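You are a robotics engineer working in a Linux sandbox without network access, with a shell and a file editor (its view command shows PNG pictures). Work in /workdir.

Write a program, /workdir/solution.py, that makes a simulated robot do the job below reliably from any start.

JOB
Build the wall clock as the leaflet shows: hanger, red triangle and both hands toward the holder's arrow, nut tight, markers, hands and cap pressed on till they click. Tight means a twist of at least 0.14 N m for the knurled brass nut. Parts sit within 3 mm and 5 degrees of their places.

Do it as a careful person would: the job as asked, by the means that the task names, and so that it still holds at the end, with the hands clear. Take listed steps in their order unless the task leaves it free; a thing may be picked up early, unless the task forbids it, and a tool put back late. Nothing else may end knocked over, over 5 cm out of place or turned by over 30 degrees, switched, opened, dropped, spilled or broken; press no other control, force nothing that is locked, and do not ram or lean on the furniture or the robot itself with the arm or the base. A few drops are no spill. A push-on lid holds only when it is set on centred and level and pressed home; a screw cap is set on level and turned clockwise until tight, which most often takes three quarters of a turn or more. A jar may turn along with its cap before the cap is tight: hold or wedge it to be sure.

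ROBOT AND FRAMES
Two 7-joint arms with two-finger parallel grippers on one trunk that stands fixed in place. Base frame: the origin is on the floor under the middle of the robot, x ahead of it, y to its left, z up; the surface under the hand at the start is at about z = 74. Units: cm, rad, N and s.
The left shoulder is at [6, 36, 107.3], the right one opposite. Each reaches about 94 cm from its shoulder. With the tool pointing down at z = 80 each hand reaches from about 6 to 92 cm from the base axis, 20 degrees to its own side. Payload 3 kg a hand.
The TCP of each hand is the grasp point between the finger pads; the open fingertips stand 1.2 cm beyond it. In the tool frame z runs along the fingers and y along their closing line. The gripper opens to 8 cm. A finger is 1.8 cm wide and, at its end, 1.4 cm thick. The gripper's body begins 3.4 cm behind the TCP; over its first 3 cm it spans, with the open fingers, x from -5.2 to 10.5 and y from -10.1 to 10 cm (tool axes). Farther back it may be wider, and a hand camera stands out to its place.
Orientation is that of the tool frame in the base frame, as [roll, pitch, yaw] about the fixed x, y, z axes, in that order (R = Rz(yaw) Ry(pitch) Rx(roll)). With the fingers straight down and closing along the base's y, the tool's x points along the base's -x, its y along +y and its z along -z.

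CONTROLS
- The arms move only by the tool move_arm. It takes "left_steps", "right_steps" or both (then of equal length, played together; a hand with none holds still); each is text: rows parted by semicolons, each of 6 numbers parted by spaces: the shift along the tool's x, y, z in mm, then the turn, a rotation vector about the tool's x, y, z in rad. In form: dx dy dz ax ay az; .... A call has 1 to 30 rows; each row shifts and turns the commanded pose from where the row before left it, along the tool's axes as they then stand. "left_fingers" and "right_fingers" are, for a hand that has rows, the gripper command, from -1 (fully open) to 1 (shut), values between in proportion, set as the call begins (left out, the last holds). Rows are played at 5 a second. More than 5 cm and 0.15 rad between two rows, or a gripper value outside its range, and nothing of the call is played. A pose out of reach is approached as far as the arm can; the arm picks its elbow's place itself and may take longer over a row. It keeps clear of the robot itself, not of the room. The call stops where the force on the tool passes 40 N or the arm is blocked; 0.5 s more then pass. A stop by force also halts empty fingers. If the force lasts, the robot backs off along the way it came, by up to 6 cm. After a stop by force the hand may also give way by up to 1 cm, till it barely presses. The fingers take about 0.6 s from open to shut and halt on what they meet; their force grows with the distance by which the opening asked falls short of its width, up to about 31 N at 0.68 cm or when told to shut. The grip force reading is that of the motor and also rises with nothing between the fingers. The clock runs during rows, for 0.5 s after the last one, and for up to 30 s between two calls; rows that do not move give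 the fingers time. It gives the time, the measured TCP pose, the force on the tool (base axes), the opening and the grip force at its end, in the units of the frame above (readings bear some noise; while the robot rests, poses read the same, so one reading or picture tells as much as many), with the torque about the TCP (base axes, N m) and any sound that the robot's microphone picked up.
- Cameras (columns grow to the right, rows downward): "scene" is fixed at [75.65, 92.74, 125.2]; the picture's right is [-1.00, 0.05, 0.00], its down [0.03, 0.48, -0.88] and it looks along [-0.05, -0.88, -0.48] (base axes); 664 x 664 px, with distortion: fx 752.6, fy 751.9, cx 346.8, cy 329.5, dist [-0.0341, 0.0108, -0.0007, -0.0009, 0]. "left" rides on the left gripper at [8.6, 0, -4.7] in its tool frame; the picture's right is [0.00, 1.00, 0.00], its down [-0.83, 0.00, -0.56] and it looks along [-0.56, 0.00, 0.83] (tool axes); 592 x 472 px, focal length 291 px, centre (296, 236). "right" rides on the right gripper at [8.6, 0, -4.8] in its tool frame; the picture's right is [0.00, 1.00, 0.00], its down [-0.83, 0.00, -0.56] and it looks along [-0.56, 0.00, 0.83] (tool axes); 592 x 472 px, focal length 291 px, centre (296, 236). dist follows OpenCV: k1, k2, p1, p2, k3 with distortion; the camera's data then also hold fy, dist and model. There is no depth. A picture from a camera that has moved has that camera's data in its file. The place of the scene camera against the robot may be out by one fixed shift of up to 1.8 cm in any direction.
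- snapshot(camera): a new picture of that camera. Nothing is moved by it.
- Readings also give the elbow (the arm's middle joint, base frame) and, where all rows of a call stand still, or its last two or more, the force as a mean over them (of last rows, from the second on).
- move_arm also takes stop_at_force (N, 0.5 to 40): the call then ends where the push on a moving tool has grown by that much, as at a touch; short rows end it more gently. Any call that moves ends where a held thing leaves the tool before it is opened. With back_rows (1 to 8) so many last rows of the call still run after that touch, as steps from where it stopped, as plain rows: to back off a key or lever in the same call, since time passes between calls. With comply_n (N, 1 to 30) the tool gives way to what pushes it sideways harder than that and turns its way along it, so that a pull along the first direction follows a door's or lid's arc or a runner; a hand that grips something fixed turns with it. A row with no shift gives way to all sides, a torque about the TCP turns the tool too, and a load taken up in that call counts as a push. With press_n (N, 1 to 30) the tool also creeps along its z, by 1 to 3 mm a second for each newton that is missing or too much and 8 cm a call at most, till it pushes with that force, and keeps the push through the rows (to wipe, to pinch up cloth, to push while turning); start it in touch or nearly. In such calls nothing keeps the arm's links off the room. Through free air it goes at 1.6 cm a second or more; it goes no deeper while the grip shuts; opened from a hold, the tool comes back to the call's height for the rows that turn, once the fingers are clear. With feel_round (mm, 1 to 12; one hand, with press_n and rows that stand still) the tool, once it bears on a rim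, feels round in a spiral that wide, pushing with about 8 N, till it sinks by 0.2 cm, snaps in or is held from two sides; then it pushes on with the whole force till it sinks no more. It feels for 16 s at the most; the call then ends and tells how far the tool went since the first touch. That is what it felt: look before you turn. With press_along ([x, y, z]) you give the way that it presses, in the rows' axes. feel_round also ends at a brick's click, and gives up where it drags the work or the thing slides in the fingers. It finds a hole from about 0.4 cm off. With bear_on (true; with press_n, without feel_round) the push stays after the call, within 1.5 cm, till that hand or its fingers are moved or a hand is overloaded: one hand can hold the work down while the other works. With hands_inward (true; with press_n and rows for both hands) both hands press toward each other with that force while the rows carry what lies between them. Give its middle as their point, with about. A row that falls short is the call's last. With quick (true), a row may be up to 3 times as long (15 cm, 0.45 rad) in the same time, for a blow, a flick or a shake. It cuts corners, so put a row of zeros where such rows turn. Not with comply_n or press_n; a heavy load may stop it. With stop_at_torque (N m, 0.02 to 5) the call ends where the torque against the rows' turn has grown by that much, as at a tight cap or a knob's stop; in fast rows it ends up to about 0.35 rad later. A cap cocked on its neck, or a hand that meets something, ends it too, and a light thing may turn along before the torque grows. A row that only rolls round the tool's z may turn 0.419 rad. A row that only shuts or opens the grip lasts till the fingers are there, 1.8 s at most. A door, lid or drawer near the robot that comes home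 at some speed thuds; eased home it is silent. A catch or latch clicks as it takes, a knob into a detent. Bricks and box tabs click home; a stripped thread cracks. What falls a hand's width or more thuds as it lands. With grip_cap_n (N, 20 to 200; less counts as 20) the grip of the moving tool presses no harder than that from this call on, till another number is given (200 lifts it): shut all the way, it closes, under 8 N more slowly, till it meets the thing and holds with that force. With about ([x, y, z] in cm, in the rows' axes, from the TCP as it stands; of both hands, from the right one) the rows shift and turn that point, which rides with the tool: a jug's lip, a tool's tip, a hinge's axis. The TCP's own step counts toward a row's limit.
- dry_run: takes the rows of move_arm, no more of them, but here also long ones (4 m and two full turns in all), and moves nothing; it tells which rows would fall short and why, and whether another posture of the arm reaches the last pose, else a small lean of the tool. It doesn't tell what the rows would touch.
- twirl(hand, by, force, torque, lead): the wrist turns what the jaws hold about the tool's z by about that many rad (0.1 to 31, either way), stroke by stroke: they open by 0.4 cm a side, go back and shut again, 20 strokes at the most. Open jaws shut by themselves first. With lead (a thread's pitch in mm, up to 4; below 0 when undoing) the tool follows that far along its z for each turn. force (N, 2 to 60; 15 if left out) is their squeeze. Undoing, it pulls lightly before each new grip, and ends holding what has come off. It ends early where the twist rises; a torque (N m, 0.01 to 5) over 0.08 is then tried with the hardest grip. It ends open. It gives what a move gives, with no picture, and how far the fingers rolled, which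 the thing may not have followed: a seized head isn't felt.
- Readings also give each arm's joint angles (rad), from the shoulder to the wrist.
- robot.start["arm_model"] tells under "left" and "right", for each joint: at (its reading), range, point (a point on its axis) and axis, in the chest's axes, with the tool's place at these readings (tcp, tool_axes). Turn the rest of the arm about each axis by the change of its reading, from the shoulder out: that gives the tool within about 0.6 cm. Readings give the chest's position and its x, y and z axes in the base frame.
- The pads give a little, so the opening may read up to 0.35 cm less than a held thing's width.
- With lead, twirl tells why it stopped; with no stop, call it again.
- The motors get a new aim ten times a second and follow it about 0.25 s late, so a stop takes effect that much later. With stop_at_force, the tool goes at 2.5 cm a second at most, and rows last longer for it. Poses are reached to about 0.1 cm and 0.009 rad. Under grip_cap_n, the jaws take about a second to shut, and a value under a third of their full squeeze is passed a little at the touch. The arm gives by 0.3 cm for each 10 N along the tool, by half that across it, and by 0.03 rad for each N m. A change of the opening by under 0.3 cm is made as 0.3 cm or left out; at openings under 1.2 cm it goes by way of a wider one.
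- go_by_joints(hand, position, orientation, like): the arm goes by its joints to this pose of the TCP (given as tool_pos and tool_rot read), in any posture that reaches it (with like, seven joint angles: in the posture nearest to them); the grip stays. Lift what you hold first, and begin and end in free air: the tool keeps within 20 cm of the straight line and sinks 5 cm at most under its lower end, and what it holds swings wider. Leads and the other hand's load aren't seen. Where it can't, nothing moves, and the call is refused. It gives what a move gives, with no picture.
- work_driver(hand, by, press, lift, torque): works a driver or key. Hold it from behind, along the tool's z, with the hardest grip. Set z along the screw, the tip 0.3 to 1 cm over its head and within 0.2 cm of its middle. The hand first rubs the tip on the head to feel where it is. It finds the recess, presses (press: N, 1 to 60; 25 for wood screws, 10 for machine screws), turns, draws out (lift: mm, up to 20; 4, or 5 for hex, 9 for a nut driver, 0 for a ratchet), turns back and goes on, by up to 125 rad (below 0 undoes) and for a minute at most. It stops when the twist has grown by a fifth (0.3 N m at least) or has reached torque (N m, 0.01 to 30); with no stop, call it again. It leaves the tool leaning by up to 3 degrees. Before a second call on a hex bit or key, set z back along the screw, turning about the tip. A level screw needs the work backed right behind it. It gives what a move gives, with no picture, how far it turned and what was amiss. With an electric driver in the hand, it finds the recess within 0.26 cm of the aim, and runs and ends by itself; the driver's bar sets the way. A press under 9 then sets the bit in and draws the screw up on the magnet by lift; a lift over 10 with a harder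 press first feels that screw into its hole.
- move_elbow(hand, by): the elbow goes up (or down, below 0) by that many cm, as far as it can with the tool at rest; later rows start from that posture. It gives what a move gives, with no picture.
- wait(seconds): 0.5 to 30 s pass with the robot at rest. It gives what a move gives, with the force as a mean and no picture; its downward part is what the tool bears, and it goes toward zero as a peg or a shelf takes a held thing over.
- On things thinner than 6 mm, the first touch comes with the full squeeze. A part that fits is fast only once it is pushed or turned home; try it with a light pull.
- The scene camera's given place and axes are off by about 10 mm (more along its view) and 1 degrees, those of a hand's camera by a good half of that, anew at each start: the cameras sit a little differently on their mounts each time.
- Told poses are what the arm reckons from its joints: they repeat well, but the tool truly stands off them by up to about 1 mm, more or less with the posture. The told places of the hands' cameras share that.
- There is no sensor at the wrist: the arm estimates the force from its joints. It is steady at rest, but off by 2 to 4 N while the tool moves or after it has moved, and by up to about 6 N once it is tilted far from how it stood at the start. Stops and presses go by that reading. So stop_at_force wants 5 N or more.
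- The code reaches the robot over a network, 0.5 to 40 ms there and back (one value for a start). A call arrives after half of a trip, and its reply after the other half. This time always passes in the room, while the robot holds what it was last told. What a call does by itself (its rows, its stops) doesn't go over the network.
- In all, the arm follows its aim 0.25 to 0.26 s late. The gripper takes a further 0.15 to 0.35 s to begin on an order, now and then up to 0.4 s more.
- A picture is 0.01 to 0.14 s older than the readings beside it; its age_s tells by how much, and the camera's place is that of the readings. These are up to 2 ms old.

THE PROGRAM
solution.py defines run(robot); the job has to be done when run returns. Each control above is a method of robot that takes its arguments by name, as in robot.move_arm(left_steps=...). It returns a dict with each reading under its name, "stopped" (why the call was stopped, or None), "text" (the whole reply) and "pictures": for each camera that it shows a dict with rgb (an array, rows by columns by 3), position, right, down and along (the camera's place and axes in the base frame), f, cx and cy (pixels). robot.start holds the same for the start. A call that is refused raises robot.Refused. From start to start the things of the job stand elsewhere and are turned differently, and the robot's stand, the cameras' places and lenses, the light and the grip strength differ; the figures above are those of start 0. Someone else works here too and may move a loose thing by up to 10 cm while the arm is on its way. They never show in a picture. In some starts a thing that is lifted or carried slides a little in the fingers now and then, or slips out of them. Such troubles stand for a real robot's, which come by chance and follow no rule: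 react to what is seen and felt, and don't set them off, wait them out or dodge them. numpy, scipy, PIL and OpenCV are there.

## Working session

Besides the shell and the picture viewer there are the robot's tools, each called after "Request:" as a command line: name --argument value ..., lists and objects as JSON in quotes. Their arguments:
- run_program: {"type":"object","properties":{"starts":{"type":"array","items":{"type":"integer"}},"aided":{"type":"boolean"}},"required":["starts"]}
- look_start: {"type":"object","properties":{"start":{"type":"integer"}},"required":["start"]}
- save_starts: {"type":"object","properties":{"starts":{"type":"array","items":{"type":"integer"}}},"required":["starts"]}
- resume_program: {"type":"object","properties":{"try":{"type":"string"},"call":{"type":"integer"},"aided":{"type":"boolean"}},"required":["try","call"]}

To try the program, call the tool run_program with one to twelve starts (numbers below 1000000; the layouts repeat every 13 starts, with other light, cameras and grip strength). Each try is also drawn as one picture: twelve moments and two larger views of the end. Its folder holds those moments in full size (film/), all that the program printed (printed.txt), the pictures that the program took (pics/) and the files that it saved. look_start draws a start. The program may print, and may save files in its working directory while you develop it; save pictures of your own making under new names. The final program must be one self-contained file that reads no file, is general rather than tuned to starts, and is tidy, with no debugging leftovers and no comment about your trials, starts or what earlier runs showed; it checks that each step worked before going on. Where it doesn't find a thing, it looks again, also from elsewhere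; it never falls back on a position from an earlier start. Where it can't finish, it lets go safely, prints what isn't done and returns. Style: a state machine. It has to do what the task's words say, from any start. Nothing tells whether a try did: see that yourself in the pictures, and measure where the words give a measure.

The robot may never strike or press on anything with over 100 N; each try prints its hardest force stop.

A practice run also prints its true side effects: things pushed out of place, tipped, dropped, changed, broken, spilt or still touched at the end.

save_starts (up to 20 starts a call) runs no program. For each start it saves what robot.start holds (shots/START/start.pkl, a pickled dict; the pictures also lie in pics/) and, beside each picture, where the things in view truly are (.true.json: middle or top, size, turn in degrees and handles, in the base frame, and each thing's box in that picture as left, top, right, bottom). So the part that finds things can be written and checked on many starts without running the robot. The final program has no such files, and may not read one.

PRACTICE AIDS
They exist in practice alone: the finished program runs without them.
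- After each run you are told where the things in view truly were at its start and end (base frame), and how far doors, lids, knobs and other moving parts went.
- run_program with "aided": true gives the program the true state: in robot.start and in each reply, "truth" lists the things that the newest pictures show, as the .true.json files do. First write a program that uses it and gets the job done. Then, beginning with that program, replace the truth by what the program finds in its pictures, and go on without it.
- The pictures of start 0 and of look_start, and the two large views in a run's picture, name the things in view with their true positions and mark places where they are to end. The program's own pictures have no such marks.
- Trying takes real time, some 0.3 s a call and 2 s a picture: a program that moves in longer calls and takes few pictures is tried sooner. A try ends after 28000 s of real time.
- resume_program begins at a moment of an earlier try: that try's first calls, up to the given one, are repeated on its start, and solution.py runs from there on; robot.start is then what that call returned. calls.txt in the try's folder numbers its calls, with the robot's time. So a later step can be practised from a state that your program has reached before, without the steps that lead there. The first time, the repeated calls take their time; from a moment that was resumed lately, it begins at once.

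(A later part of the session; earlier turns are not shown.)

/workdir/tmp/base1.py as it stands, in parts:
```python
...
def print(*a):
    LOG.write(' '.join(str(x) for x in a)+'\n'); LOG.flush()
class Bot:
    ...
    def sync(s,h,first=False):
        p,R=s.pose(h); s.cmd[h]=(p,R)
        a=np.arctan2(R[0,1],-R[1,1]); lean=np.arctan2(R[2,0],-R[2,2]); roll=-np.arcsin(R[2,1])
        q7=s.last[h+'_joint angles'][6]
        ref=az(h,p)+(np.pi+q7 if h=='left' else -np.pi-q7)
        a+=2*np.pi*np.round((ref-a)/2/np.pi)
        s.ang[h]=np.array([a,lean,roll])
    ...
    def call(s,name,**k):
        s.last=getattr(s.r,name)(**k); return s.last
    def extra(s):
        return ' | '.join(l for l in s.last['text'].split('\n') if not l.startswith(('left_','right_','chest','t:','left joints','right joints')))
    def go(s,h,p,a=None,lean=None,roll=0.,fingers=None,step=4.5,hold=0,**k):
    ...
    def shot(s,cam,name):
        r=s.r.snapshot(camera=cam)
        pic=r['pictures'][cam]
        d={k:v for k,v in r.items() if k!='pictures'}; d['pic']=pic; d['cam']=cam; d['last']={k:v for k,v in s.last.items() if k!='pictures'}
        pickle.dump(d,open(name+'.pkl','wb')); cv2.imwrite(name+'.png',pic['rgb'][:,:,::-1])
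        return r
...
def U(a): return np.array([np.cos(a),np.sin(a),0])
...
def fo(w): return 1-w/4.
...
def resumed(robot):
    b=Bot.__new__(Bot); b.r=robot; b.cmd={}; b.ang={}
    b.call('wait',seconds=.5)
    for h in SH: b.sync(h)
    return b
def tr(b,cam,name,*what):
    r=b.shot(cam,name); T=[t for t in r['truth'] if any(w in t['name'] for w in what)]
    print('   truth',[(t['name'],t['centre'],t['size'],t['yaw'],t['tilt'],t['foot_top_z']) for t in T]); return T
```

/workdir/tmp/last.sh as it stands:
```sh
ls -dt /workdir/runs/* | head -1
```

View /workdir/tmp/a.png

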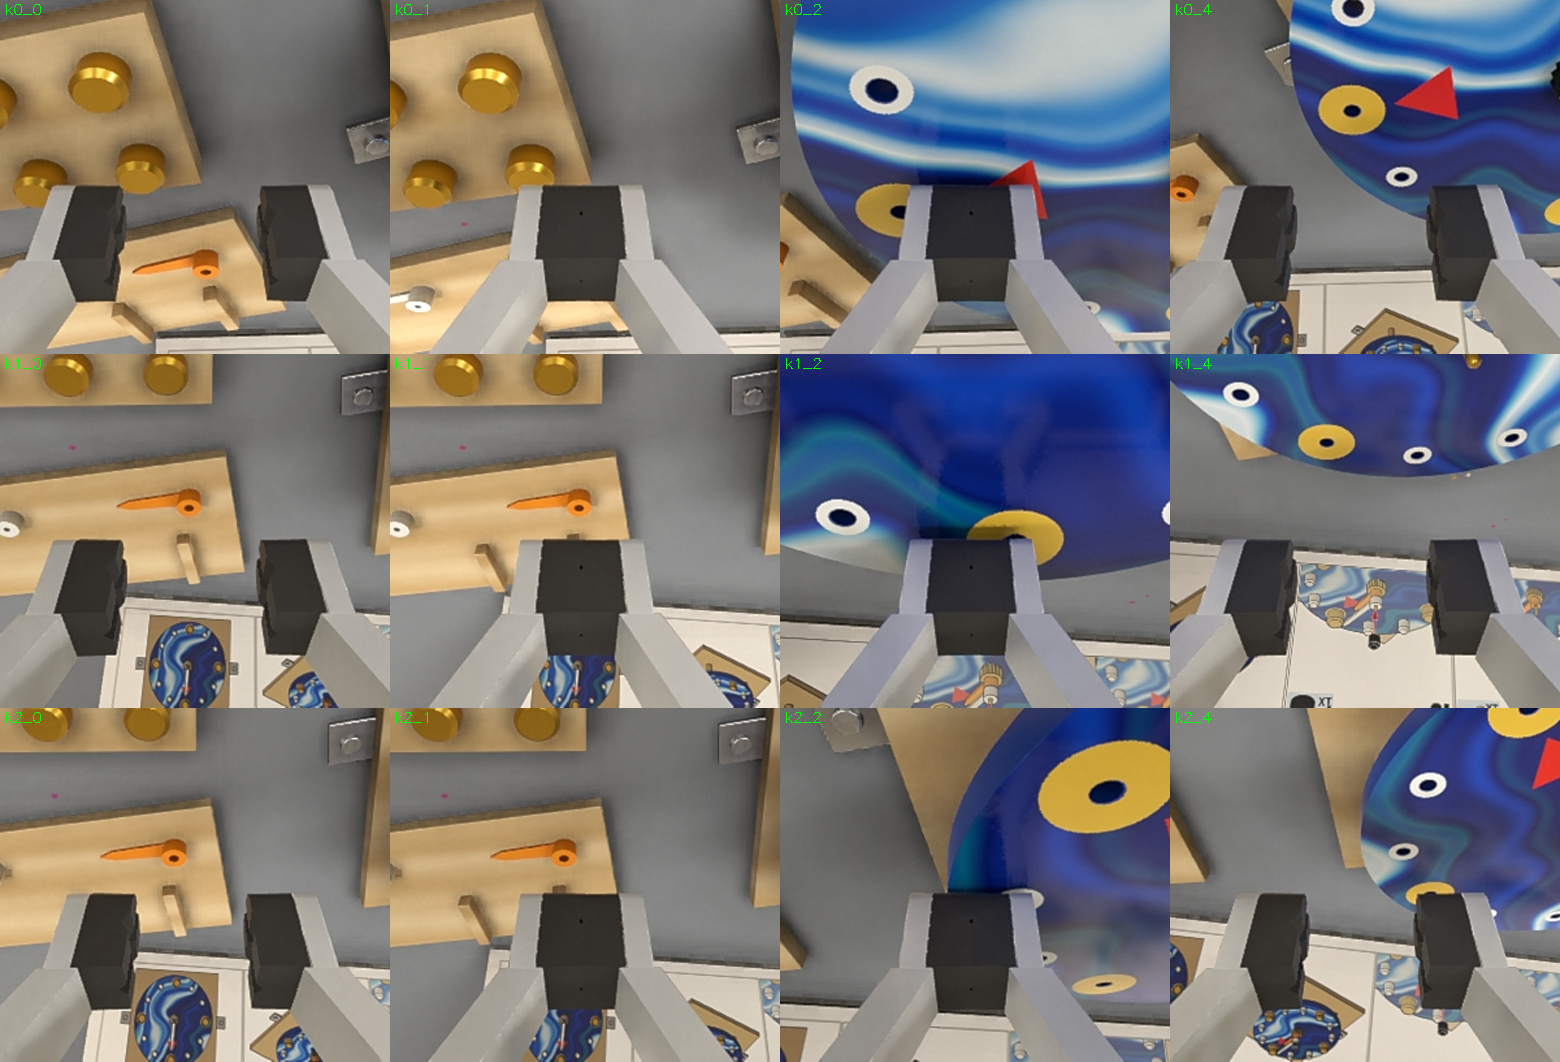

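```bash
cd /workdir && cat tmp/base1.py > solution.py && cat >> solution.py <<'E'
def short(b): print('   ',b.extra(),b.last['left_tool_pos'],b.last['left_tool_rot'],b.last['left_wrist_torque'],b.last['t'])
def run(robot):
    b=resumed(robot)
    r=b.call('twirl',hand='left',by=8,force=15,lead=.75,torque=.2); short(b); b.sync('left')
    T=tr(b,'left','n1','nut','resin','movement','washer')
    print(b.ang['left'],b.last['left_joint angles'])
    p=b.cmd['left'][0]
    b.go('left',p,4.3,0)
    b.go('left',p,hold=4,fingers=1); print(b.last['left_wrist_torque'])
    for k in range(28):
        b.go('left',p,4.3-.15*(k+1),0,hold=2); print('      torque',b.last['left_wrist_torque'])
        if k%4==3 or abs(b.last['left_wrist_torque'][2])>.2: T=tr(b,'left','n2','nut','resin','movement')
        if b.last['stopped'] or abs(b.last['left_wrist_torque'][2])>.4: break
E
```

```text
(no output)
```

Request:
resume_program --try "011_start0" --call 131 --aided true

```text
start 0: the program ran to its end; ended at 330 s after 40 calls; force stops 0; side effects: clock washer is still touched; clock nut is still touched; picture: runs/013_start0/film.png
truly, at the start (base frame, cm): clock movement middle [80.4, 40.3, 77.4], turned -22.0 degrees; red rubber spacer middle [83.4, -7.6, 75.8], turned -92.0 degrees; blue resin dial middle [63.3, 42.1, 80.5], turned -84.0 degrees; steel washer middle [83.3, -13.6, 75.7], turned -92.0 degrees; knurled brass nut middle [83.1, -19.6, 75.2], turned -92.0 degrees; large gold marker middle [64.7, -4.8, 75.6], turned -100.0 degrees; large gold marker middle [63.9, -9.0, 75.6], turned -100.0 degrees; large gold marker middle [69.0, -5.6, 75.6], turned -100.0 degrees; large gold marker middle [68.2, -9.8, 75.6], turned -100.0 degrees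; small white marker middle [63.1, -13.1, 75.6], turned -100.0 degrees; small white marker middle [62.4, -17.2, 75.6], turned -100.0 degrees; small white marker middle [61.6, -21.4, 75.6], turned -100.0 degrees; small white marker middle [60.9, -25.5, 75.6], turned -100.0 degrees; small white marker middle [67.5, -13.9, 75.6], turned -100.0 degrees; small white marker middle [66.7, -18.0, 75.6], turned -100.0 degrees; small white marker middle [65.9, -22.2, 75.6], turned -100.0 degrees
truly, at the end (base frame, cm): clock movement middle [74.2, 15.0, 78.3], turned -92.0 degrees; blue resin dial middle [72.9, 15.0, 77.8], turned -69.0 degrees; steel washer middle [73.0, 15.0, 78.4], turned -173.0 degrees; knurled brass nut middle [73.0, 15.0, 78.9], turned -48.0 degrees; large gold marker middle [64.7, -4.8, 75.6], turned -100.0 degrees; large gold marker middle [63.9, -9.0, 75.6], turned -100.0 degrees; large gold marker middle [69.0, -5.6, 75.6], turned -100.0 degrees; large gold marker middle [68.2, -9.8, 75.6], turned -100.0 degrees; small white marker middle [63.1, -13.1, 75.6], turned -100.0 degrees; small white marker middle [62.4, -17.2, 75.6], turned -100.0 degrees; small white marker middle [61.6, -21.4, 75.6], turned -100.0 degrees; small white marker middle [60.9, -25.5, 75.6], turned -100.0 degrees; small white marker middle [67.5, -13.9, 75.6], turned -100.0 degrees; small white marker middle [66.7, -18.0, 75.6], turned -100.0 degrees; small white marker middle [65.9, -22.2, 75.6], turned -100.0 degrees; small white marker middle [65.2, -26.3, 75.6], turned -100.0 degrees
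```

```bash
cd /workdir && d=$(sh tmp/last.sh); echo $d; sed 's/array//g' $d/log.txt | cut -c1-400
```

```text
/workdir/runs/013_start0
    fingers rolled: 7.994 | strokes: 4 [73.0, 14.9, 79.73] [-3.138, -0.01, 1.41] [0.1, 0.06, 0.04] 284.9
   truth [('clock movement', [74.2, 14.9, 78.3], [5.6, 8.0, 6.7], -90.0, 0, [74.9, 81.6]), ('blue resin dial', [72.9, 15.0, 77.8], [19.0, 19.0, 1.0], -67.0, 0, [77.3, 78.3]), ('steel washer', [72.9, 14.9, 78.4], [2.1, 2.1, 0.2], -51.0, 0, [78.3, 78.5]), ('knurled brass nut', [73.0, 14.9, 78.9], [2.2, 2.2, 0.8], -167.0, 0, [78.5, 79.3])]
[1.41  0.01  0.004] [0.072, 0.86, 0.284, 1.532, -0.316, 0.798, -1.246]
l go [73.   14.9  79.73] [4.3 0.  0. ] err [-0.01 -0.03 -0.01] 0.0087 str 61.8 None F [1.8, -1.0, 1.0] op 3.27 0.1 t 290.1 
l go [73.   14.9  79.73] [4.3 0.  0. ] err [-0.01 -0.02 -0.01] 0.0087 str 61.8 None F [1.7, -0.4, 1.6] op 2.07 31.3 t 292.0 
[0.13, 0.24, -0.01]
l go [73.   14.9  79.73] [4.15 0.   0.  ] err [ 0.    0.01 -0.01] 0.0084 str 61.8 None F [2.7, 2.0, 0.9] op 2.07 30.8 t 293.3 
      torque [-0.06, 0.38, 0.02]
l go [73.   14.9  79.73] [4. 0. 0.] err [-0.01  0.03 -0.02] 0.0057 str 61.8 None F [0.6, 0.1, 1.4] op 2.07 30.8 t 294.6 
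      torque [0.03, 0.11, 0.11]
l go [73.   14.9  79.73] [3.85 0.   0.  ] err [-0.01  0.03 -0.02] 0.0079 str 61.8 None F [2.9, 1.2, 1.5] op 2.07 31.6 t 295.9 
      torque [0.09, 0.34, 0.11]
l go [73.   14.9  79.73] [3.7 0.  0. ] err [-0.02  0.03 -0.02] 0.0072 str 61.8 None F [1.8, 0.7, 0.8] op 2.07 30.7 t 297.2 
      torque [0.21, 0.21, 0.0]
   truth [('clock movement', [74.2, 14.9, 78.3], [5.6, 8.0, 6.7], -91.0, 0, [74.9, 81.6]), ('blue resin dial', [72.9, 15.0, 77.8], [19.0, 19.0, 1.0], -67.0, 0, [77.3, 78.3]), ('knurled brass nut', [73.0, 15.0, 78.9], [2.2, 2.2, 0.8], 159.0, 0, [78.5, 79.3])]
l go [73.   14.9  79.73] [3.55 0.   0.  ] err [-0.02  0.   -0.02] 0.0069 str 61.8 None F [0.5, 1.7, 1.8] op 2.07 31.0 t 298.6 
      torque [0.05, 0.06, 0.05]
l go [73.   14.9  79.73] [3.4 0.  0. ] err [-0.02  0.02 -0.02] 0.0040 str 61.8 None F [1.8, -0.4, 2.4] op 2.07 31.1 t 299.9 
      torque [0.25, 0.21, 0.0]
l go [73.   14.9  79.73] [3.25 0.   0.  ] err [-0.02  0.04 -0.02] 0.0056 str 61.8 None F [2.5, 0.0, 1.1] op 2.07 31.0 t 301.2 
      torque [0.14, 0.35, 0.04]
l go [73.   14.9  79.73] [3.1 0.  0. ] err [-0.03  0.04 -0.03] 0.0069 str 61.8 None F [1.3, 0.2, 1.2] op 2.07 30.5 t 302.5 
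      torque [0.11, 0.18, 0.13]
   truth [('clock movement', [74.2, 14.9, 78.3], [5.6, 8.0, 6.7], -91.0, 0, [74.9, 81.6]), ('blue resin dial', [72.9, 15.0, 77.8], [19.0, 19.0, 1.0], -67.0, 0, [77.3, 78.3]), ('knurled brass nut', [73.0, 15.0, 78.9], [2.2, 2.2, 0.8], 124.0, 0, [78.5, 79.3])]
l go [73.   14.9  79.73] [2.95 0.   0.  ] err [-0.04  0.01 -0.03] 0.0056 str 61.8 None F [1.7, 2.5, 0.9] op 2.07 31.2 t 303.8 
      torque [0.15, 0.31, 0.05]
l go [73.   14.9  79.73] [2.8 0.  0. ] err [-0.04  0.02 -0.03] 0.0090 str 61.8 None F [1.7, 0.9, 0.8] op 2.07 30.8 t 305.1 
      torque [0.06, 0.14, -0.07]
l go [73.   14.9  79.73] [2.65 0.   0.  ] err [-0.04  0.04 -0.03] 0.0059 str 61.8 None F [1.9, 0.7, 1.4] op 2.07 30.9 t 306.5 
      torque [0.08, 0.24, -0.03]
l go [73.   14.9  79.73] [2.5 0.  0. ] err [-0.01  0.03 -0.04] 0.0075 str 61.8 None F [1.0, 0.5, 0.9] op 2.07 31.2 t 307.8 
      torque [0.02, 0.19, 0.04]
   truth [('clock movement', [74.2, 14.9, 78.3], [5.6, 8.0, 6.7], -90.0, 0, [74.9, 81.6]), ('blue resin dial', [72.9, 15.0, 77.8], [19.0, 19.0, 1.0], -67.0, 0, [77.3, 78.3]), ('knurled brass nut', [73.0, 14.9, 78.9], [2.2, 2.2, 0.8], 90.0, 0, [78.5, 79.3])]
l go [73.   14.9  79.73] [2.35 0.   0.  ] err [-0.01  0.02 -0.04] 0.0040 str 61.8 None F [1.0, 3.6, 1.7] op 2.07 31.2 t 309.1 
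      torque [0.03, 0.18, -0.06]
l go [73.   14.9  79.73] [2.2 0.  0. ] err [-0.01  0.03 -0.04] 0.0039 str 61.8 None F [0.9, 0.4, 1.3] op 2.07 31.0 t 310.4 
      torque [0.18, 0.17, 0.07]
l go [73.   14.9  79.73] [2.05 0.   0.  ] err [-0.01  0.05 -0.04] 0.0053 str 61.8 None F [1.1, 1.4, 2.2] op 2.07 31.0 t 311.7 
      torque [-0.07, 0.06, -0.03]
l go [73.   14.9  79.73] [1.9 0.  0. ] err [-0.02  0.03 -0.05] 0.0041 str 61.8 None F [1.1, 2.4, 1.0] op 2.07 30.8 t 313.1 
      torque [-0.01, 0.09, 0.02]
   truth [('clock movement', [74.1, 14.9, 78.3], [5.6, 8.0, 6.7], -90.0, 0, [74.9, 81.6]), ('blue resin dial', [72.9, 14.9, 77.8], [19.0, 19.0, 1.0], -67.0, 0, [77.3, 78.3]), ('knurled brass nut', [72.9, 14.9, 78.9], [2.2, 2.2, 0.8], 55.0, 0, [78.5, 79.3])]
l go [73.   14.9  79.73] [1.75 0.   0.  ] err [-0.02  0.04 -0.05] 0.0059 str 61.8 None F [1.7, 2.4, 1.8] op 2.07 31.3 t 314.4 
      torque [-0.05, 0.24, -0.08]
l go [73.   14.9  79.73] [1.6 0.  0. ] err [-0.01  0.04 -0.05] 0.0054 str 61.8 None F [1.9, 2.9, 1.6] op 2.07 30.7 t 315.7 
      torque [0.04, 0.33, 0.05]
l go [73.   14.9  79.73] [1.45 0.   0.  ] err [-0.05  0.08 -0.04] 0.0011 str 61.8 None F [2.0, 0.9, 0.9] op 2.07 31.4 t 317.8 
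      torque [0.06, 0.24, -0.01]
l go [73.   14.9  79.73] [1.3 0.  0. ] err [-0.04  0.04 -0.02] 0.0090 str 61.8 None F [1.3, 2.7, 1.3] op 2.07 30.6 t 319.1 
      torque [0.09, 0.09, -0.04]
   truth [('clock movement', [74.1, 14.9, 78.3], [5.6, 8.0, 6.7], -90.0, 0, [74.9, 81.7]), ('blue resin dial', [72.9, 14.9, 77.8], [19.0, 19.0, 1.0], -67.0, 0, [77.3, 78.4]), ('knurled brass nut', [72.9, 14.9, 78.9], [2.2, 2.2, 0.8], 20.0, 0, [78.5, 79.3])]
l go [73.   14.9  79.73] [1.15 0.   0.  ] err [-0.04  0.05 -0.03] 0.0039 str 61.8 None F [1.5, 3.8, 1.7] op 2.07 31.1 t 320.4 
      torque [-0.05, 0.16, 0.07]
l go [73.   14.9  79.73] [1. 0. 0.] err [-0.04  0.04 -0.01] 0.0065 str 61.8 None F [1.9, 3.8, 0.9] op 2.07 30.9 t 321.7 
      torque [0.04, 0.15, 0.05]
l go [73.   14.9  79.73] [0.85 0.   0.  ] err [-0.03  0.03 -0.01] 0.0073 str 61.8 None F [1.0, 2.9, 1.7] op 2.07 30.9 t 323.0 
      torque [0.09, 0.11, 0.05]
l go [73.   14.9  79.73] [0.7 0.  0. ] err [-0.03  0.04 -0.02] 0.0047 str 61.8 None F [1.2, 3.0, 0.5] op 2.07 31.3 t 324.3 
      torque [0.22, 0.1, -0.04]
   truth [('clock movement', [74.1, 14.9, 78.3], [5.6, 8.0, 6.7], -90.0, 0, [74.9, 81.7]), ('blue resin dial', [72.9, 14.9, 77.8], [19.0, 19.0, 1.0], -67.0, 0, [77.3, 78.4]), ('knurled brass nut', [72.9, 14.9, 78.9], [2.2, 2.2, 0.8], -14.0, 0, [78.5, 79.3])]
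l go [73.   14.9  79.73] [0.55 0.   0.  ] err [-0.02  0.03 -0.02] 0.0051 str 61.8 None F [0.5, 2.3, 0.3] op 2.07 31.0 t 325.7 
      torque [-0.14, 0.1, 0.05]
l go [73.   14.9  79.73] [0.4 0.  0. ] err [ 0.02  0.06 -0.02] 0.0075 str 61.8 None F [3.5, 4.3, 1.8] op 2.07 30.9 t 327.0 
      torque [-0.03, 0.1, 0.2]
l go [73.   14.9  79.73] [0.25 0.   0.  ] err [ 0.03  0.09 -0.02] 0.0062 str 61.8 None F [3.1, 3.8, 1.6] op 2.07 30.8 t 328.3 
      torque [-0.04, 0.03, 0.15]
l go [73.   14.9  79.73] [0.1 0.  0. ] err [ 0.02  0.09 -0.01] 0.0063 str 61.8 None F [1.4, 4.0, 2.2] op 2.07 31.1 t 329.6 
      torque [0.04, 0.22, 0.09]
   truth [('clock movement', [74.2, 15.0, 78.3], [5.6, 8.0, 6.7], -92.0, 0, [74.9, 81.7]), ('blue resin dial', [72.9, 15.0, 77.8], [19.0, 19.0, 1.0], -69.0, 0, [77.3, 78.4]), ('knurled brass nut', [73.0, 15.0, 78.9], [2.2, 2.2, 0.8], -48.0, 0, [78.5, 79.3])]
```

```bash
cd /workdir && tail -3 runs/013_start0/calls.txt; cat tmp/base1.py > solution.py && cat >> solution.py <<'E'
def tq(b,n=4):
    v=[b.call('wait',seconds=.5)['left_wrist_torque'][2] for _ in range(n)]; return v
def run(robot):
    b=resumed(robot)
    p=b.cmd['left'][0]
    print(tq(b))
    b.go('left',p,hold=4,fingers=fo(3.2)); print(tq(b))
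    b.go('left',p+Z*.25,4.3,0); p=b.cmd['left'][0]; print(tq(b))
    b.go('left',p,hold=7,fingers=1,grip_cap_n=20); print(tq(b))
    for k in range(30):
        b.go('left',p,4.3-.1*(k+1),0,hold=2); print('      torque',tq(b,2))
        if k%3==2: T=tr(b,'left','n2','nut','movement')
        if b.last['stopped']: break
    b.go('left',p,hold=4,fingers=fo(3.2)); print(tq(b))
E
```

```text
169 328.3 s move_arm
170 329.6 s move_arm
171 329.6 s snapshot
```

Request:
resume_program --try "013_start0" --call 170 --aided true

```text
start 0: the program ran to its end; ended at 463 s after 126 calls; force stops 0; side effects: none; picture: runs/014_start0/film.png
truly, at the start (base frame, cm): clock movement middle [80.4, 40.3, 77.4], turned -22.0 degrees; red rubber spacer middle [83.4, -7.6, 75.8], turned -92.0 degrees; blue resin dial middle [63.3, 42.1, 80.5], turned -84.0 degrees; steel washer middle [83.3, -13.6, 75.7], turned -92.0 degrees; knurled brass nut middle [83.1, -19.6, 75.2], turned -92.0 degrees; large gold marker middle [64.7, -4.8, 75.6], turned -100.0 degrees; large gold marker middle [63.9, -9.0, 75.6], turned -100.0 degrees; large gold marker middle [69.0, -5.6, 75.6], turned -100.0 degrees; large gold marker middle [68.2, -9.8, 75.6], turned -100.0 degrees; small white marker middle [63.1, -13.1, 75.6], turned -100.0 degrees; small white marker middle [62.4, -17.2, 75.6], turned -100.0 degrees; small white marker middle [61.6, -21.4, 75.6], turned -100.0 degrees; small white marker middle [60.9, -25.5, 75.6], turned -100.0 degrees; small white marker middle [67.5, -13.9, 75.6], turned -100.0 degrees; small white marker middle [66.7, -18.0, 75.6], turned -100.0 degrees; small white marker middle [65.9, -22.2, 75.6], turned -100.0 degrees
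truly, at the end (base frame, cm): clock movement middle [74.2, 15.0, 78.3], turned -92.0 degrees; blue resin dial middle [73.0, 15.0, 77.8], turned -69.0 degrees; steel washer middle [73.0, 15.1, 78.4], turned -174.0 degrees; knurled brass nut middle [73.0, 15.0, 78.9], turned -68.0 degrees; large gold marker middle [64.7, -4.8, 75.6], turned -100.0 degrees; large gold marker middle [63.9, -9.0, 75.6], turned -100.0 degrees; large gold marker middle [69.0, -5.6, 75.6], turned -100.0 degrees; large gold marker middle [68.2, -9.8, 75.6], turned -100.0 degrees; small white marker middle [63.1, -13.1, 75.6], turned -100.0 degrees; small white marker middle [62.4, -17.2, 75.6], turned -100.0 degrees; small white marker middle [61.6, -21.4, 75.6], turned -100.0 degrees; small white marker middle [60.9, -25.5, 75.6], turned -100.0 degrees; small white marker middle [67.5, -13.9, 75.6], turned -100.0 degrees; small white marker middle [66.7, -18.0, 75.6], turned -100.0 degrees; small white marker middle [65.9, -22.2, 75.6], turned -100.0 degrees; small white marker middle [65.2, -26.3, 75.6], turned -100.0 degrees
```

```bash
cd /workdir && d=$(sh tmp/last.sh); echo $d; sed 's/array//g' $d/log.txt | cut -c1-300
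```

```text
/workdir/runs/014_start0
[0.06, 0.06, 0.06, 0.06]
l go [73.02 15.   79.73] [ 0.1 -0.   0. ] err [ 0.   -0.1  -0.01] 0.0027 str 61.9 None F [1.1, 0.7, 2.5] op 3.18 0.0 t 336.9 
[0.05, 0.05, 0.05, 0.05]
l go [73.02 15.   79.98] [4.3 0.  0. ] err [ 0.02 -0.08  0.12] 0.0072 str 61.8 None F [2.0, 0.7, 0.4] op 3.18 0.1 t 348.6 
[0.03, 0.02, 0.03, 0.02]
l go [73.02 15.   79.98] [4.3 0.  0. ] err [ 0.   -0.1   0.12] 0.0036 str 61.8 None F [2.1, 0.6, 0.5] op 1.95 17.8 t 355.5 
[0.03, 0.02, 0.02, 0.02]
l go [73.02 15.   79.98] [4.2 0.  0. ] err [-0.04 -0.07  0.13] 0.0072 str 61.8 None F [1.4, 0.6, 0.1] op 1.95 17.5 t 360.7 
      torque [0.16, 0.16]
l go [73.02 15.   79.98] [4.1 0.  0. ] err [-0.05 -0.06  0.13] 0.0048 str 61.8 None F [1.0, 2.0, 0.5] op 1.95 17.7 t 363.8 
      torque [0.08, 0.07]
l go [73.02 15.   79.98] [4. 0. 0.] err [-0.05 -0.05  0.13] 0.0054 str 61.8 None F [0.9, 1.5, 0.7] op 1.98 18.0 t 366.9 
      torque [0.17, 0.17]
   truth [('clock movement', [74.2, 15.0, 78.3], [5.6, 8.0, 6.7], -92.0, 0, [74.9, 81.6]), ('knurled brass nut', [73.0, 15.0, 78.9], [2.2, 2.2, 0.8], -61.0, 0, [78.5, 79.3])]
l go [73.02 15.   79.98] [3.9 0.  0. ] err [-0.08 -0.06  0.13] 0.0064 str 61.8 None F [0.9, 1.3, -0.8] op 1.98 18.4 t 370.1 
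      torque [0.07, 0.06]
l go [73.02 15.   79.98] [3.8 0.  0. ] err [-0.05 -0.03  0.13] 0.0041 str 61.8 None F [2.2, 1.9, 0.0] op 2.04 19.3 t 373.2 
      torque [0.05, 0.04]
l go [73.02 15.   79.98] [3.7 0.  0. ] err [-0.08 -0.04  0.13] 0.0052 str 61.8 None F [-1.5, 2.3, 1.9] op 2.07 18.7 t 376.9 
      torque [0.14, 0.13]
   truth [('clock movement', [74.2, 15.0, 78.3], [5.6, 8.0, 6.7], -92.0, 0, [74.9, 81.6]), ('knurled brass nut', [73.0, 15.0, 78.9], [2.2, 2.2, 0.8], -65.0, 0, [78.5, 79.3])]
l go [73.02 15.   79.98] [3.6 0.  0. ] err [-0.08 -0.02  0.12] 0.0045 str 61.8 None F [0.6, 3.1, 1.4] op 2.1 19.5 t 380.0 
      torque [0.05, 0.04]
l go [73.02 15.   79.98] [3.5 0.  0. ] err [-0.1  -0.07  0.1 ] 0.0075 str 61.8 None F [-2.2, 2.3, 1.3] op 2.07 18.8 t 383.2 
      torque [-0.01, 0.0]
l go [73.02 15.   79.98] [3.4 0.  0. ] err [-0.06 -0.06  0.1 ] 0.0069 str 61.8 None F [0.7, 3.8, 1.0] op 2.07 17.7 t 386.3 
      torque [0.13, 0.14]
   truth [('clock movement', [74.2, 15.0, 78.3], [5.6, 8.0, 6.7], -91.0, 0, [74.9, 81.6]), ('knurled brass nut', [73.0, 15.0, 78.9], [2.2, 2.2, 0.8], -65.0, 0, [78.5, 79.3])]
l go [73.02 15.   79.98] [3.3 0.  0. ] err [-0.01 -0.11  0.1 ] 0.0054 str 61.8 None F [0.6, 2.3, 0.4] op 1.98 16.3 t 389.5 
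      torque [0.17, 0.17]
l go [73.02 15.   79.98] [3.2 0.  0. ] err [-0.02 -0.09  0.1 ] 0.0067 str 61.8 None F [1.4, 1.3, -0.1] op 1.95 17.7 t 392.6 
      torque [0.2, 0.22]
l go [73.02 15.   79.98] [3.1 0.  0. ] err [-0.06  0.02  0.11] 0.0054 str 61.8 None F [1.0, 4.2, 1.3] op 1.98 18.3 t 395.7 
      torque [0.22, 0.21]
   truth [('clock movement', [74.2, 15.0, 78.3], [5.6, 8.0, 6.7], -92.0, 0, [74.9, 81.6]), ('knurled brass nut', [73.0, 15.0, 78.9], [2.2, 2.2, 0.8], -66.0, 0, [78.5, 79.3])]
l go [73.02 15.   79.98] [3. 0. 0.] err [-0.06  0.02  0.11] 0.0063 str 61.8 None F [1.2, 4.4, 0.1] op 2.04 19.8 t 398.9 
      torque [0.14, 0.13]
l go [73.02 15.   79.98] [2.9 0.  0. ] err [-0.05  0.03  0.11] 0.0039 str 61.8 None F [1.1, 2.7, 0.7] op 2.07 18.7 t 402.5 
      torque [0.14, 0.12]
l go [73.02 15.   79.98] [2.8 0.  0. ] err [-0.02  0.02  0.11] 0.0052 str 61.8 None F [2.3, 3.8, 0.1] op 2.1 19.5 t 405.6 
      torque [0.21, 0.2]
   truth [('clock movement', [74.2, 15.0, 78.3], [5.6, 8.0, 6.7], -92.0, 0, [74.9, 81.6]), ('knurled brass nut', [73.0, 15.0, 78.9], [2.2, 2.2, 0.8], -67.0, 0, [78.5, 79.3])]
l go [73.02 15.   79.98] [2.7 0.  0. ] err [ 0.01 -0.01  0.09] 0.0051 str 61.8 None F [1.6, 3.5, 0.5] op 2.1 18.8 t 408.8 
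      torque [0.1, 0.09]
l go [73.02 15.   79.98] [2.6 0.  0. ] err [-0.04 -0.02  0.09] 0.0032 str 61.8 None F [0.2, 5.2, 0.7] op 2.07 17.8 t 411.9 
      torque [0.03, 0.05]
l go [73.02 15.   79.98] [2.5 0.  0. ] err [-0.03 -0.11  0.11] 0.0042 str 61.8 None F [2.0, 0.6, 1.0] op 2.01 16.3 t 415.1 
      torque [0.04, 0.07]
   truth [('clock movement', [74.1, 14.9, 78.3], [5.6, 8.0, 6.7], -90.0, 0, [74.9, 81.6]), ('knurled brass nut', [72.9, 14.9, 78.9], [2.2, 2.2, 0.8], -65.0, 0, [78.5, 79.3])]
l go [73.02 15.   79.98] [2.4 0.  0. ] err [-0.02 -0.11  0.11] 0.0037 str 61.8 None F [1.5, 0.5, 0.8] op 1.95 17.8 t 418.8 
      torque [0.14, 0.1]
l go [73.02 15.   79.98] [2.3 0.  0. ] err [ 0.01 -0.01  0.1 ] 0.0047 str 61.8 None F [2.4, 2.4, 1.0] op 1.98 17.7 t 421.9 
      torque [0.15, 0.15]
l go [73.02 15.   79.98] [2.2 0.  0. ] err [ 0.01 -0.01  0.1 ] 0.0073 str 61.8 None F [3.1, 3.7, 0.3] op 2.01 19.1 t 425.0 
      torque [0.2, 0.2]
   truth [('clock movement', [74.2, 15.0, 78.3], [5.6, 8.0, 6.7], -92.0, 0, [74.9, 81.6]), ('knurled brass nut', [73.0, 15.0, 78.9], [2.2, 2.2, 0.8], -67.0, 0, [78.5, 79.3])]
l go [73.02 15.   79.98] [2.1 0.  0. ] err [ 0.   -0.01  0.1 ] 0.0072 str 61.8 None F [1.1, 4.1, 1.2] op 2.07 18.5 t 428.7 
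      torque [0.03, 0.02]
l go [73.02 15.   79.98] [2. 0. 0.] err [ 0.   -0.03  0.11] 0.0037 str 61.8 None F [3.4, 4.5, 0.6] op 2.1 18.4 t 431.8 
      torque [0.13, 0.13]
l go [73.02 15.   79.98] [1.9 0.  0. ] err [ 0.04 -0.11  0.11] 0.0074 str 61.8 None F [5.5, 2.1, 1.1] op 2.1 19.1 t 434.9 
      torque [0.08, 0.08]
   truth [('clock movement', [74.2, 15.0, 78.3], [5.6, 8.0, 6.7], -91.0, 0, [74.9, 81.6]), ('knurled brass nut', [73.0, 15.0, 78.9], [2.2, 2.2, 0.8], -67.0, 0, [78.5, 79.3])]
l go [73.02 15.   79.98] [1.8 0.  0. ] err [ 0.02 -0.1   0.11] 0.0048 str 61.8 None F [1.8, 1.5, 0.4] op 2.07 18.2 t 438.1 
      torque [0.1, 0.1]
l go [73.02 15.   79.98] [1.7 0.  0. ] err [ 0.   -0.07  0.11] 0.0034 str 61.8 None F [1.3, 2.5, 1.6] op 2.01 16.8 t 441.2 
      torque [0.11, 0.13]
l go [73.02 15.   79.98] [1.6 0.  0. ] err [ 0.   -0.09  0.11] 0.0043 str 61.8 None F [1.5, 0.2, 0.9] op 1.95 17.7 t 444.9 
      torque [0.02, -0.01]
   truth [('clock movement', [74.2, 15.0, 78.3], [5.6, 8.0, 6.7], -91.0, 0, [74.9, 81.6]), ('knurled brass nut', [73.0, 15.0, 78.9], [2.2, 2.2, 0.8], -67.0, 0, [78.5, 79.3])]
l go [73.02 15.   79.98] [1.5 0.  0. ] err [ 0.01 -0.02  0.11] 0.0051 str 61.8 None F [1.3, 3.2, 1.5] op 1.98 17.8 t 448.0 
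      torque [0.07, 0.04]
l go [73.02 15.   79.98] [1.4 0.  0. ] err [-0.01 -0.12  0.12] 0.0011 str 61.8 None F [0.8, 0.9, 0.9] op 2.01 20.3 t 451.1 
      torque [0.09, 0.09]
l go [73.02 15.   79.98] [1.3 0.  0. ] err [-0.04 -0.06  0.13] 0.0086 str 61.8 None F [2.2, -0.4, 1.4] op 2.07 18.4 t 454.8 
      torque [0.01, 0.02]
   truth [('clock movement', [74.2, 15.0, 78.3], [5.6, 8.0, 6.7], -92.0, 0, [74.9, 81.6]), ('knurled brass nut', [73.0, 15.0, 78.9], [2.2, 2.2, 0.8], -68.0, 0, [78.5, 79.3])]
l go [73.02 15.   79.98] [1.3 0.  0. ] err [-0.04 -0.06  0.13] 0.0086 str 61.8 None F [1.2, 0.0, 1.5] op 3.18 0.0 t 459.2 
[-0.02, -0.01, -0.02, -0.02]
```

```bash
cd /workdir && tail -7 runs/014_start0/calls.txt; cat tmp/base1.py > solution.py && cat >> solution.py <<'E'
def run(robot):
    b=resumed(robot)
    p=np.array([73.02,15,79.9])
    b.go('left',p,4.3,0)
    b.go('left',p,hold=7,fingers=1,grip_cap_n=20)
    b.go('left',p,hold=4,fingers=1,grip_cap_n=200)
    for k in range(30):
        b.go('left',p,4.3-.1*(k+1),0,hold=2); print('      torque',b.last['left_wrist_torque'][2])
        if k%3==2: T=tr(b,'left','n2','nut','movement')
        if b.last['stopped']: break
    b.go('left',p,hold=4,fingers=fo(3.2))
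    r=b.call('twirl',hand='left',by=3,force=15,lead=.75,torque=.2); print(b.extra()); b.sync('left');T=tr(b,'left','n2','nut','movement')
    b.go('left',p+Z*10,step=2)
E
```

```text
290 456.8 s wait
291 456.8 s snapshot
292 459.2 s move_arm
293 460.2 s wait
294 461.2 s wait
295 462.2 s wait
296 463.2 s wait
```

Request:
resume_program --try "014_start0" --call 292 --aided true

```text
start 0: the program ran to its end; ended at 519 s after 48 calls; force stops 0; side effects: none; picture: runs/015_start0/film.png
truly, at the start (base frame, cm): clock movement middle [80.4, 40.3, 77.4], turned -22.0 degrees; red rubber spacer middle [83.4, -7.6, 75.8], turned -92.0 degrees; blue resin dial middle [63.3, 42.1, 80.5], turned -84.0 degrees; steel washer middle [83.3, -13.6, 75.7], turned -92.0 degrees; knurled brass nut middle [83.1, -19.6, 75.2], turned -92.0 degrees; large gold marker middle [64.7, -4.8, 75.6], turned -100.0 degrees; large gold marker middle [63.9, -9.0, 75.6], turned -100.0 degrees; large gold marker middle [69.0, -5.6, 75.6], turned -100.0 degrees; large gold marker middle [68.2, -9.8, 75.6], turned -100.0 degrees; small white marker middle [63.1, -13.1, 75.6], turned -100.0 degrees; small white marker middle [62.4, -17.2, 75.6], turned -100.0 degrees; small white marker middle [61.6, -21.4, 75.6], turned -100.0 degrees; small white marker middle [60.9, -25.5, 75.6], turned -100.0 degrees; small white marker middle [67.5, -13.9, 75.6], turned -100.0 degrees; small white marker middle [66.7, -18.0, 75.6], turned -100.0 degrees; small white marker middle [65.9, -22.2, 75.6], turned -100.0 degrees
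truly, at the end (base frame, cm): clock movement middle [74.2, 15.0, 78.3], turned -92.0 degrees; blue resin dial middle [73.0, 15.0, 77.8], turned -70.0 degrees; steel washer middle [73.0, 15.1, 78.4], turned -174.0 degrees; knurled brass nut middle [73.0, 15.0, 78.9], turned -82.0 degrees; large gold marker middle [64.7, -4.8, 75.6], turned -100.0 degrees; large gold marker middle [63.9, -9.0, 75.6], turned -100.0 degrees; large gold marker middle [69.0, -5.6, 75.6], turned -100.0 degrees; large gold marker middle [68.2, -9.8, 75.6], turned -100.0 degrees; small white marker middle [63.1, -13.1, 75.6], turned -100.0 degrees; small white marker middle [62.4, -17.2, 75.6], turned -100.0 degrees; small white marker middle [61.6, -21.4, 75.6], turned -100.0 degrees; small white marker middle [60.9, -25.5, 75.6], turned -100.0 degrees; small white marker middle [67.5, -13.9, 75.6], turned -100.0 degrees; small white marker middle [66.7, -18.0, 75.6], turned -100.0 degrees; small white marker middle [65.9, -22.2, 75.6], turned -100.0 degrees; small white marker middle [65.2, -26.3, 75.6], turned -100.0 degrees
```

```bash
cd /workdir && d=$(sh tmp/last.sh); echo $d; sed 's/array//g' $d/log.txt | cut -c1-300 | sed 's/.*None F/F/; s/\[5.6, 8.0, 6.7\],//; s/\[2.2, 2.2, 0.8\],//' | tr '\n' ' ' | sed 's/ F /\nF /g'
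```

```text
/workdir/runs/015_start0
F [2.1, 1.6, 0.9] op 3.18 0.0 t 465.5 
F [2.5, 1.3, 1.2] op 2.13 18.0 t 468.2 
F [2.5, 1.2, 1.5] op 2.1 30.1 t 469.7 
F [1.8, 0.8, 1.5] op 2.1 30.3 t 470.8        torque 0.15
F [2.2, 1.3, 2.0] op 2.04 28.8 t 471.9        torque 0.06
F [1.1, 0.2, 0.8] op 1.98 27.4 t 473.1        torque 0.0    truth [('clock movement', [74.2, 15.0, 78.3],  -91.0, 0, [74.9, 81.6]), ('knurled brass nut', [73.0, 15.0, 78.9],  -67.0, 0, [78.5, 79.3])]
F [-0.4, 1.4, 2.6] op 1.98 26.4 t 474.2        torque 0.13
F [-3.8, 1.8, 2.0] op 1.98 26.7 t 475.3        torque 0.33
F [-3.1, 1.2, 2.3] op 1.98 26.1 t 476.4        torque 0.29    truth [('clock movement', [74.2, 15.0, 78.3],  -92.0, 0, [74.9, 81.6]), ('knurled brass nut', [73.0, 15.0, 78.9],  -77.0, 0, [78.5, 79.3])]
F [-1.1, 2.2, 1.5] op 2.01 28.0 t 477.6        torque 0.2
F [0.7, 3.3, 0.2] op 2.07 29.3 t 478.7        torque 0.16
F [-1.2, 4.4, 1.6] op 2.1 29.3 t 479.8        torque 0.2    truth [('clock movement', [74.2, 15.0, 78.3],  -92.0, 0, [74.9, 81.6]), ('knurled brass nut', [73.0, 15.0, 78.9],  -80.0, 0, [78.5, 79.3])]
F [1.6, 2.5, 1.0] op 2.1 30.1 t 480.9        torque 0.04
F [-1.7, 4.0, 1.8] op 2.07 29.5 t 482.1        torque 0.04
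F [0.4, 3.3, 1.8] op 2.04 28.4 t 483.2        torque 0.02    truth [('clock movement', [74.2, 14.9, 78.3],  -91.0, 0, [74.9, 81.6]), ('knurled brass nut', [73.0, 15.0, 78.9],  -79.0, 0, [78.5, 79.3])]
F [1.9, 0.8, 0.5] op 1.98 26.1 t 484.3        torque 0.0
F [0.8, 4.0, 0.3] op 1.98 26.0 t 485.4        torque 0.34
F [2.0, 4.3, 0.5] op 2.01 27.6 t 486.5        torque 0.32    truth [('clock movement', [74.2, 15.0, 78.3],  -92.0, 0, [74.9, 81.6]), ('knurled brass nut', [73.0, 15.0, 78.9],  -80.0, 0, [78.5, 79.3])]
F [1.6, 2.6, 0.8] op 2.07 29.1 t 487.7        torque 0.24
F [3.2, 4.0, 0.5] op 2.1 30.1 t 488.8        torque 0.18
F [1.8, 3.3, 0.2] op 2.1 30.4 t 489.9        torque 0.22    truth [('clock movement', [74.2, 15.0, 78.3],  -92.0, 0, [74.9, 81.6]), ('knurled brass nut', [73.0, 15.0, 78.9],  -81.0, 0, [78.5, 79.3])]
F [1.4, 4.6, 0.8] op 2.07 29.7 t 491.1        torque 0.12
F [1.7, 3.0, 2.2] op 2.04 28.6 t 492.2        torque 0.04
F [1.3, 0.8, 2.0] op 1.98 26.3 t 493.3        torque -0.05    truth [('clock movement', [74.1, 14.9, 78.3],  -90.0, 0, [74.9, 81.6]), ('knurled brass nut', [72.9, 14.9, 78.9],  -79.0, 0, [78.5, 79.3])]
F [4.7, 2.3, 1.7] op 1.98 26.2 t 494.4        torque 0.3
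F [3.4, 2.9, 1.4] op 2.01 27.6 t 495.5        torque 0.29
F [4.4, 0.0, 1.1] op 2.07 28.8 t 496.6        torque 0.3    truth [('clock movement', [74.2, 15.0, 78.3],  -92.0, 0, [74.9, 81.6]), ('knurled brass nut', [73.0, 15.0, 78.9],  -82.0, 0, [78.5, 79.3])]
F [4.9, 2.2, 0.7] op 2.1 29.3 t 497.8        torque 0.23
F [4.2, 2.1, 1.0] op 2.1 29.9 t 498.9        torque 0.13
F [5.4, 2.5, 1.4] op 2.07 29.7 t 500.0        torque 0.12    truth [('clock movement', [74.2, 15.0, 78.3],  -92.0, 0, [74.9, 81.6]), ('knurled brass nut', [73.0, 15.0, 78.9],  -82.0, 0, [78.5, 79.3])]
F [1.6, 0.1, 3.3] op 2.04 28.8 t 501.2        torque 0.08
F [1.7, 1.0, 2.5] op 1.98 26.3 t 502.3        torque 0.03
F [-0.1, 0.7, 2.4] op 1.98 26.3 t 503.4        torque 0.25    truth [('clock movement', [74.2, 15.0, 78.3],  -92.0, 0, [74.9, 81.6]), ('knurled brass nut', [73.0, 15.0, 78.9],  -82.0, 0, [78.5, 79.3])]
F [2.0, -0.4, 0.8] op 3.18 0.1 t 505.3  fingers rolled: 0.017 | strokes: 2 | stopped: the twist at the wrist rose to the torque asked for    truth [('clock movement', [74.2, 15.0, 78.3],  -92.0, 0, [74.9, 81.6]), ('knurled brass nut', [73.0, 15.0, 78.9],  -82.0, 0, [78.5, 79.3])]
F [2.3, -0.3, -0.3] op 3.18 0.0 t 518.7  
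```

```bash
cd /workdir && tail -2 runs/015_start0/calls.txt; cat tmp/base1.py > solution.py && cat >> solution.py <<'E'
def mk(b,cam,name,H):
    r=b.shot(cam,name); print('   truth',[(t['centre'],t['tilt'],t['foot_top_z']) for t in r['truth'] if 'marker' in t['name'] and np.hypot(*(np.array(t['centre'])-H)[:2])<2])
def run(robot):
    b=resumed(robot)
    b.go('right',[50,-45,100],-.3,0)
    S=np.array([73,15,0]); ty=np.radians(20.3)
    Mc=np.array([64.9,-15.6,0]); ya=np.radians(-100); u=U(ya); v=U(ya+np.pi/2)
    for k,(P,hole,w,mode) in enumerate(((Mc-10.5*u-2.2*v,3,1.9,0),(Mc-10.5*u+2.2*v,6,1.9,1),(Mc-2.1*u-2.2*v,4,1.3,1),(Mc-2.1*u+2.2*v,5,1.3,1))):
        a=np.radians(80+90)
        b.go('left',P+Z*86,a,0,fingers=fo(w+1.2))
        b.go('left',P+Z*76.85,a,0,step=2,hold=2); mk(b,'left','k%d_0'%k,P)
        b.go('left',P+Z*76.85,hold=5,fingers=1,grip_cap_n=200); 
        b.go('left',P+Z*80,step=1); mk(b,'left','k%d_1'%k,P)
        b.go('left',P+Z*86,step=3)
        H=S+7.8*U(ty+hole*np.pi/6)+np.array([.15,0,0])*max(0,k-1)
        b.go('left',H+Z*86,step=4)
        b.go('left',H+Z*80.9,step=2,hold=2); mk(b,'left','k%d_2'%k,H)
        if mode==0:
            b.go('left',H+Z*79.2,step=.1,stop_at_force=8); mk(b,'left','k%d_3'%k,H)
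            b.go('left',b.cmd['left'][0],hold=8,press_n=20)
        else:
            b.go('left',b.cmd['left'][0],hold=2,press_n=20,feel_round=4)
        mk(b,'left','k%d_3'%k,H)
        b.go('left',b.cmd['left'][0],hold=4,fingers=fo(w+1.2))
        b.go('left',H+Z*86,step=2); mk(b,'left','k%d_4'%k,H)
E
```

```text
339 516.9 s snapshot
340 518.7 s move_arm
```

Request:
resume_program --try "015_start0" --call 340 --aided true

```text
start 0: the program ran to its end; ended at 622 s after 64 calls; force stops 2, the hardest at 40 N; side effects: none; picture: runs/016_start0/film.png
truly, at the start (base frame, cm): clock movement middle [80.4, 40.3, 77.4], turned -22.0 degrees; red rubber spacer middle [83.4, -7.6, 75.8], turned -92.0 degrees; blue resin dial middle [63.3, 42.1, 80.5], turned -84.0 degrees; steel washer middle [83.3, -13.6, 75.7], turned -92.0 degrees; knurled brass nut middle [83.1, -19.6, 75.2], turned -92.0 degrees; large gold marker middle [64.7, -4.8, 75.6], turned -100.0 degrees; large gold marker middle [63.9, -9.0, 75.6], turned -100.0 degrees; large gold marker middle [69.0, -5.6, 75.6], turned -100.0 degrees; large gold marker middle [68.2, -9.8, 75.6], turned -100.0 degrees; small white marker middle [63.1, -13.1, 75.6], turned -100.0 degrees; small white marker middle [62.4, -17.2, 75.6], turned -100.0 degrees; small white marker middle [61.6, -21.4, 75.6], turned -100.0 degrees; small white marker middle [60.9, -25.5, 75.6], turned -100.0 degrees; small white marker middle [67.5, -13.9, 75.6], turned -100.0 degrees; small white marker middle [66.7, -18.0, 75.6], turned -100.0 degrees; small white marker middle [65.9, -22.2, 75.6], turned -100.0 degrees
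truly, at the end (base frame, cm): clock movement middle [74.2, 15.0, 78.3], turned -91.0 degrees; blue resin dial middle [73.0, 15.0, 77.8], turned -70.0 degrees; knurled brass nut middle [73.0, 15.0, 78.9], turned -82.0 degrees; large gold marker middle [70.3, 22.3, 78.6], turned -102.0 degrees; large gold marker middle [65.6, 12.3, 78.6], turned -102.0 degrees; large gold marker middle [68.2, -9.8, 75.6], turned -100.0 degrees; small white marker middle [67.0, 20.0, 78.5], turned -102.0 degrees; small white marker middle [61.6, -21.4, 75.6], turned -100.0 degrees; small white marker middle [60.9, -25.5, 75.6], turned -100.0 degrees; small white marker middle [65.3, 16.4, 78.6], turned -97.0 degrees; small white marker middle [65.2, -26.3, 75.6], turned -100.0 degrees; short hour hand middle [77.9, -8.4, 75.2], turned 178.0 degrees; long minute hand middle [77.6, -20.4, 75.2], turned 178.0 degrees; black center cap middle [82.9, -25.7, 75.3], turned -92.0 degrees; dial stand middle [63.3, 42.1, 77.0], turned -74.0 degrees; marker block middle [64.9, -15.6, 74.7], turned -100.0 degrees
```

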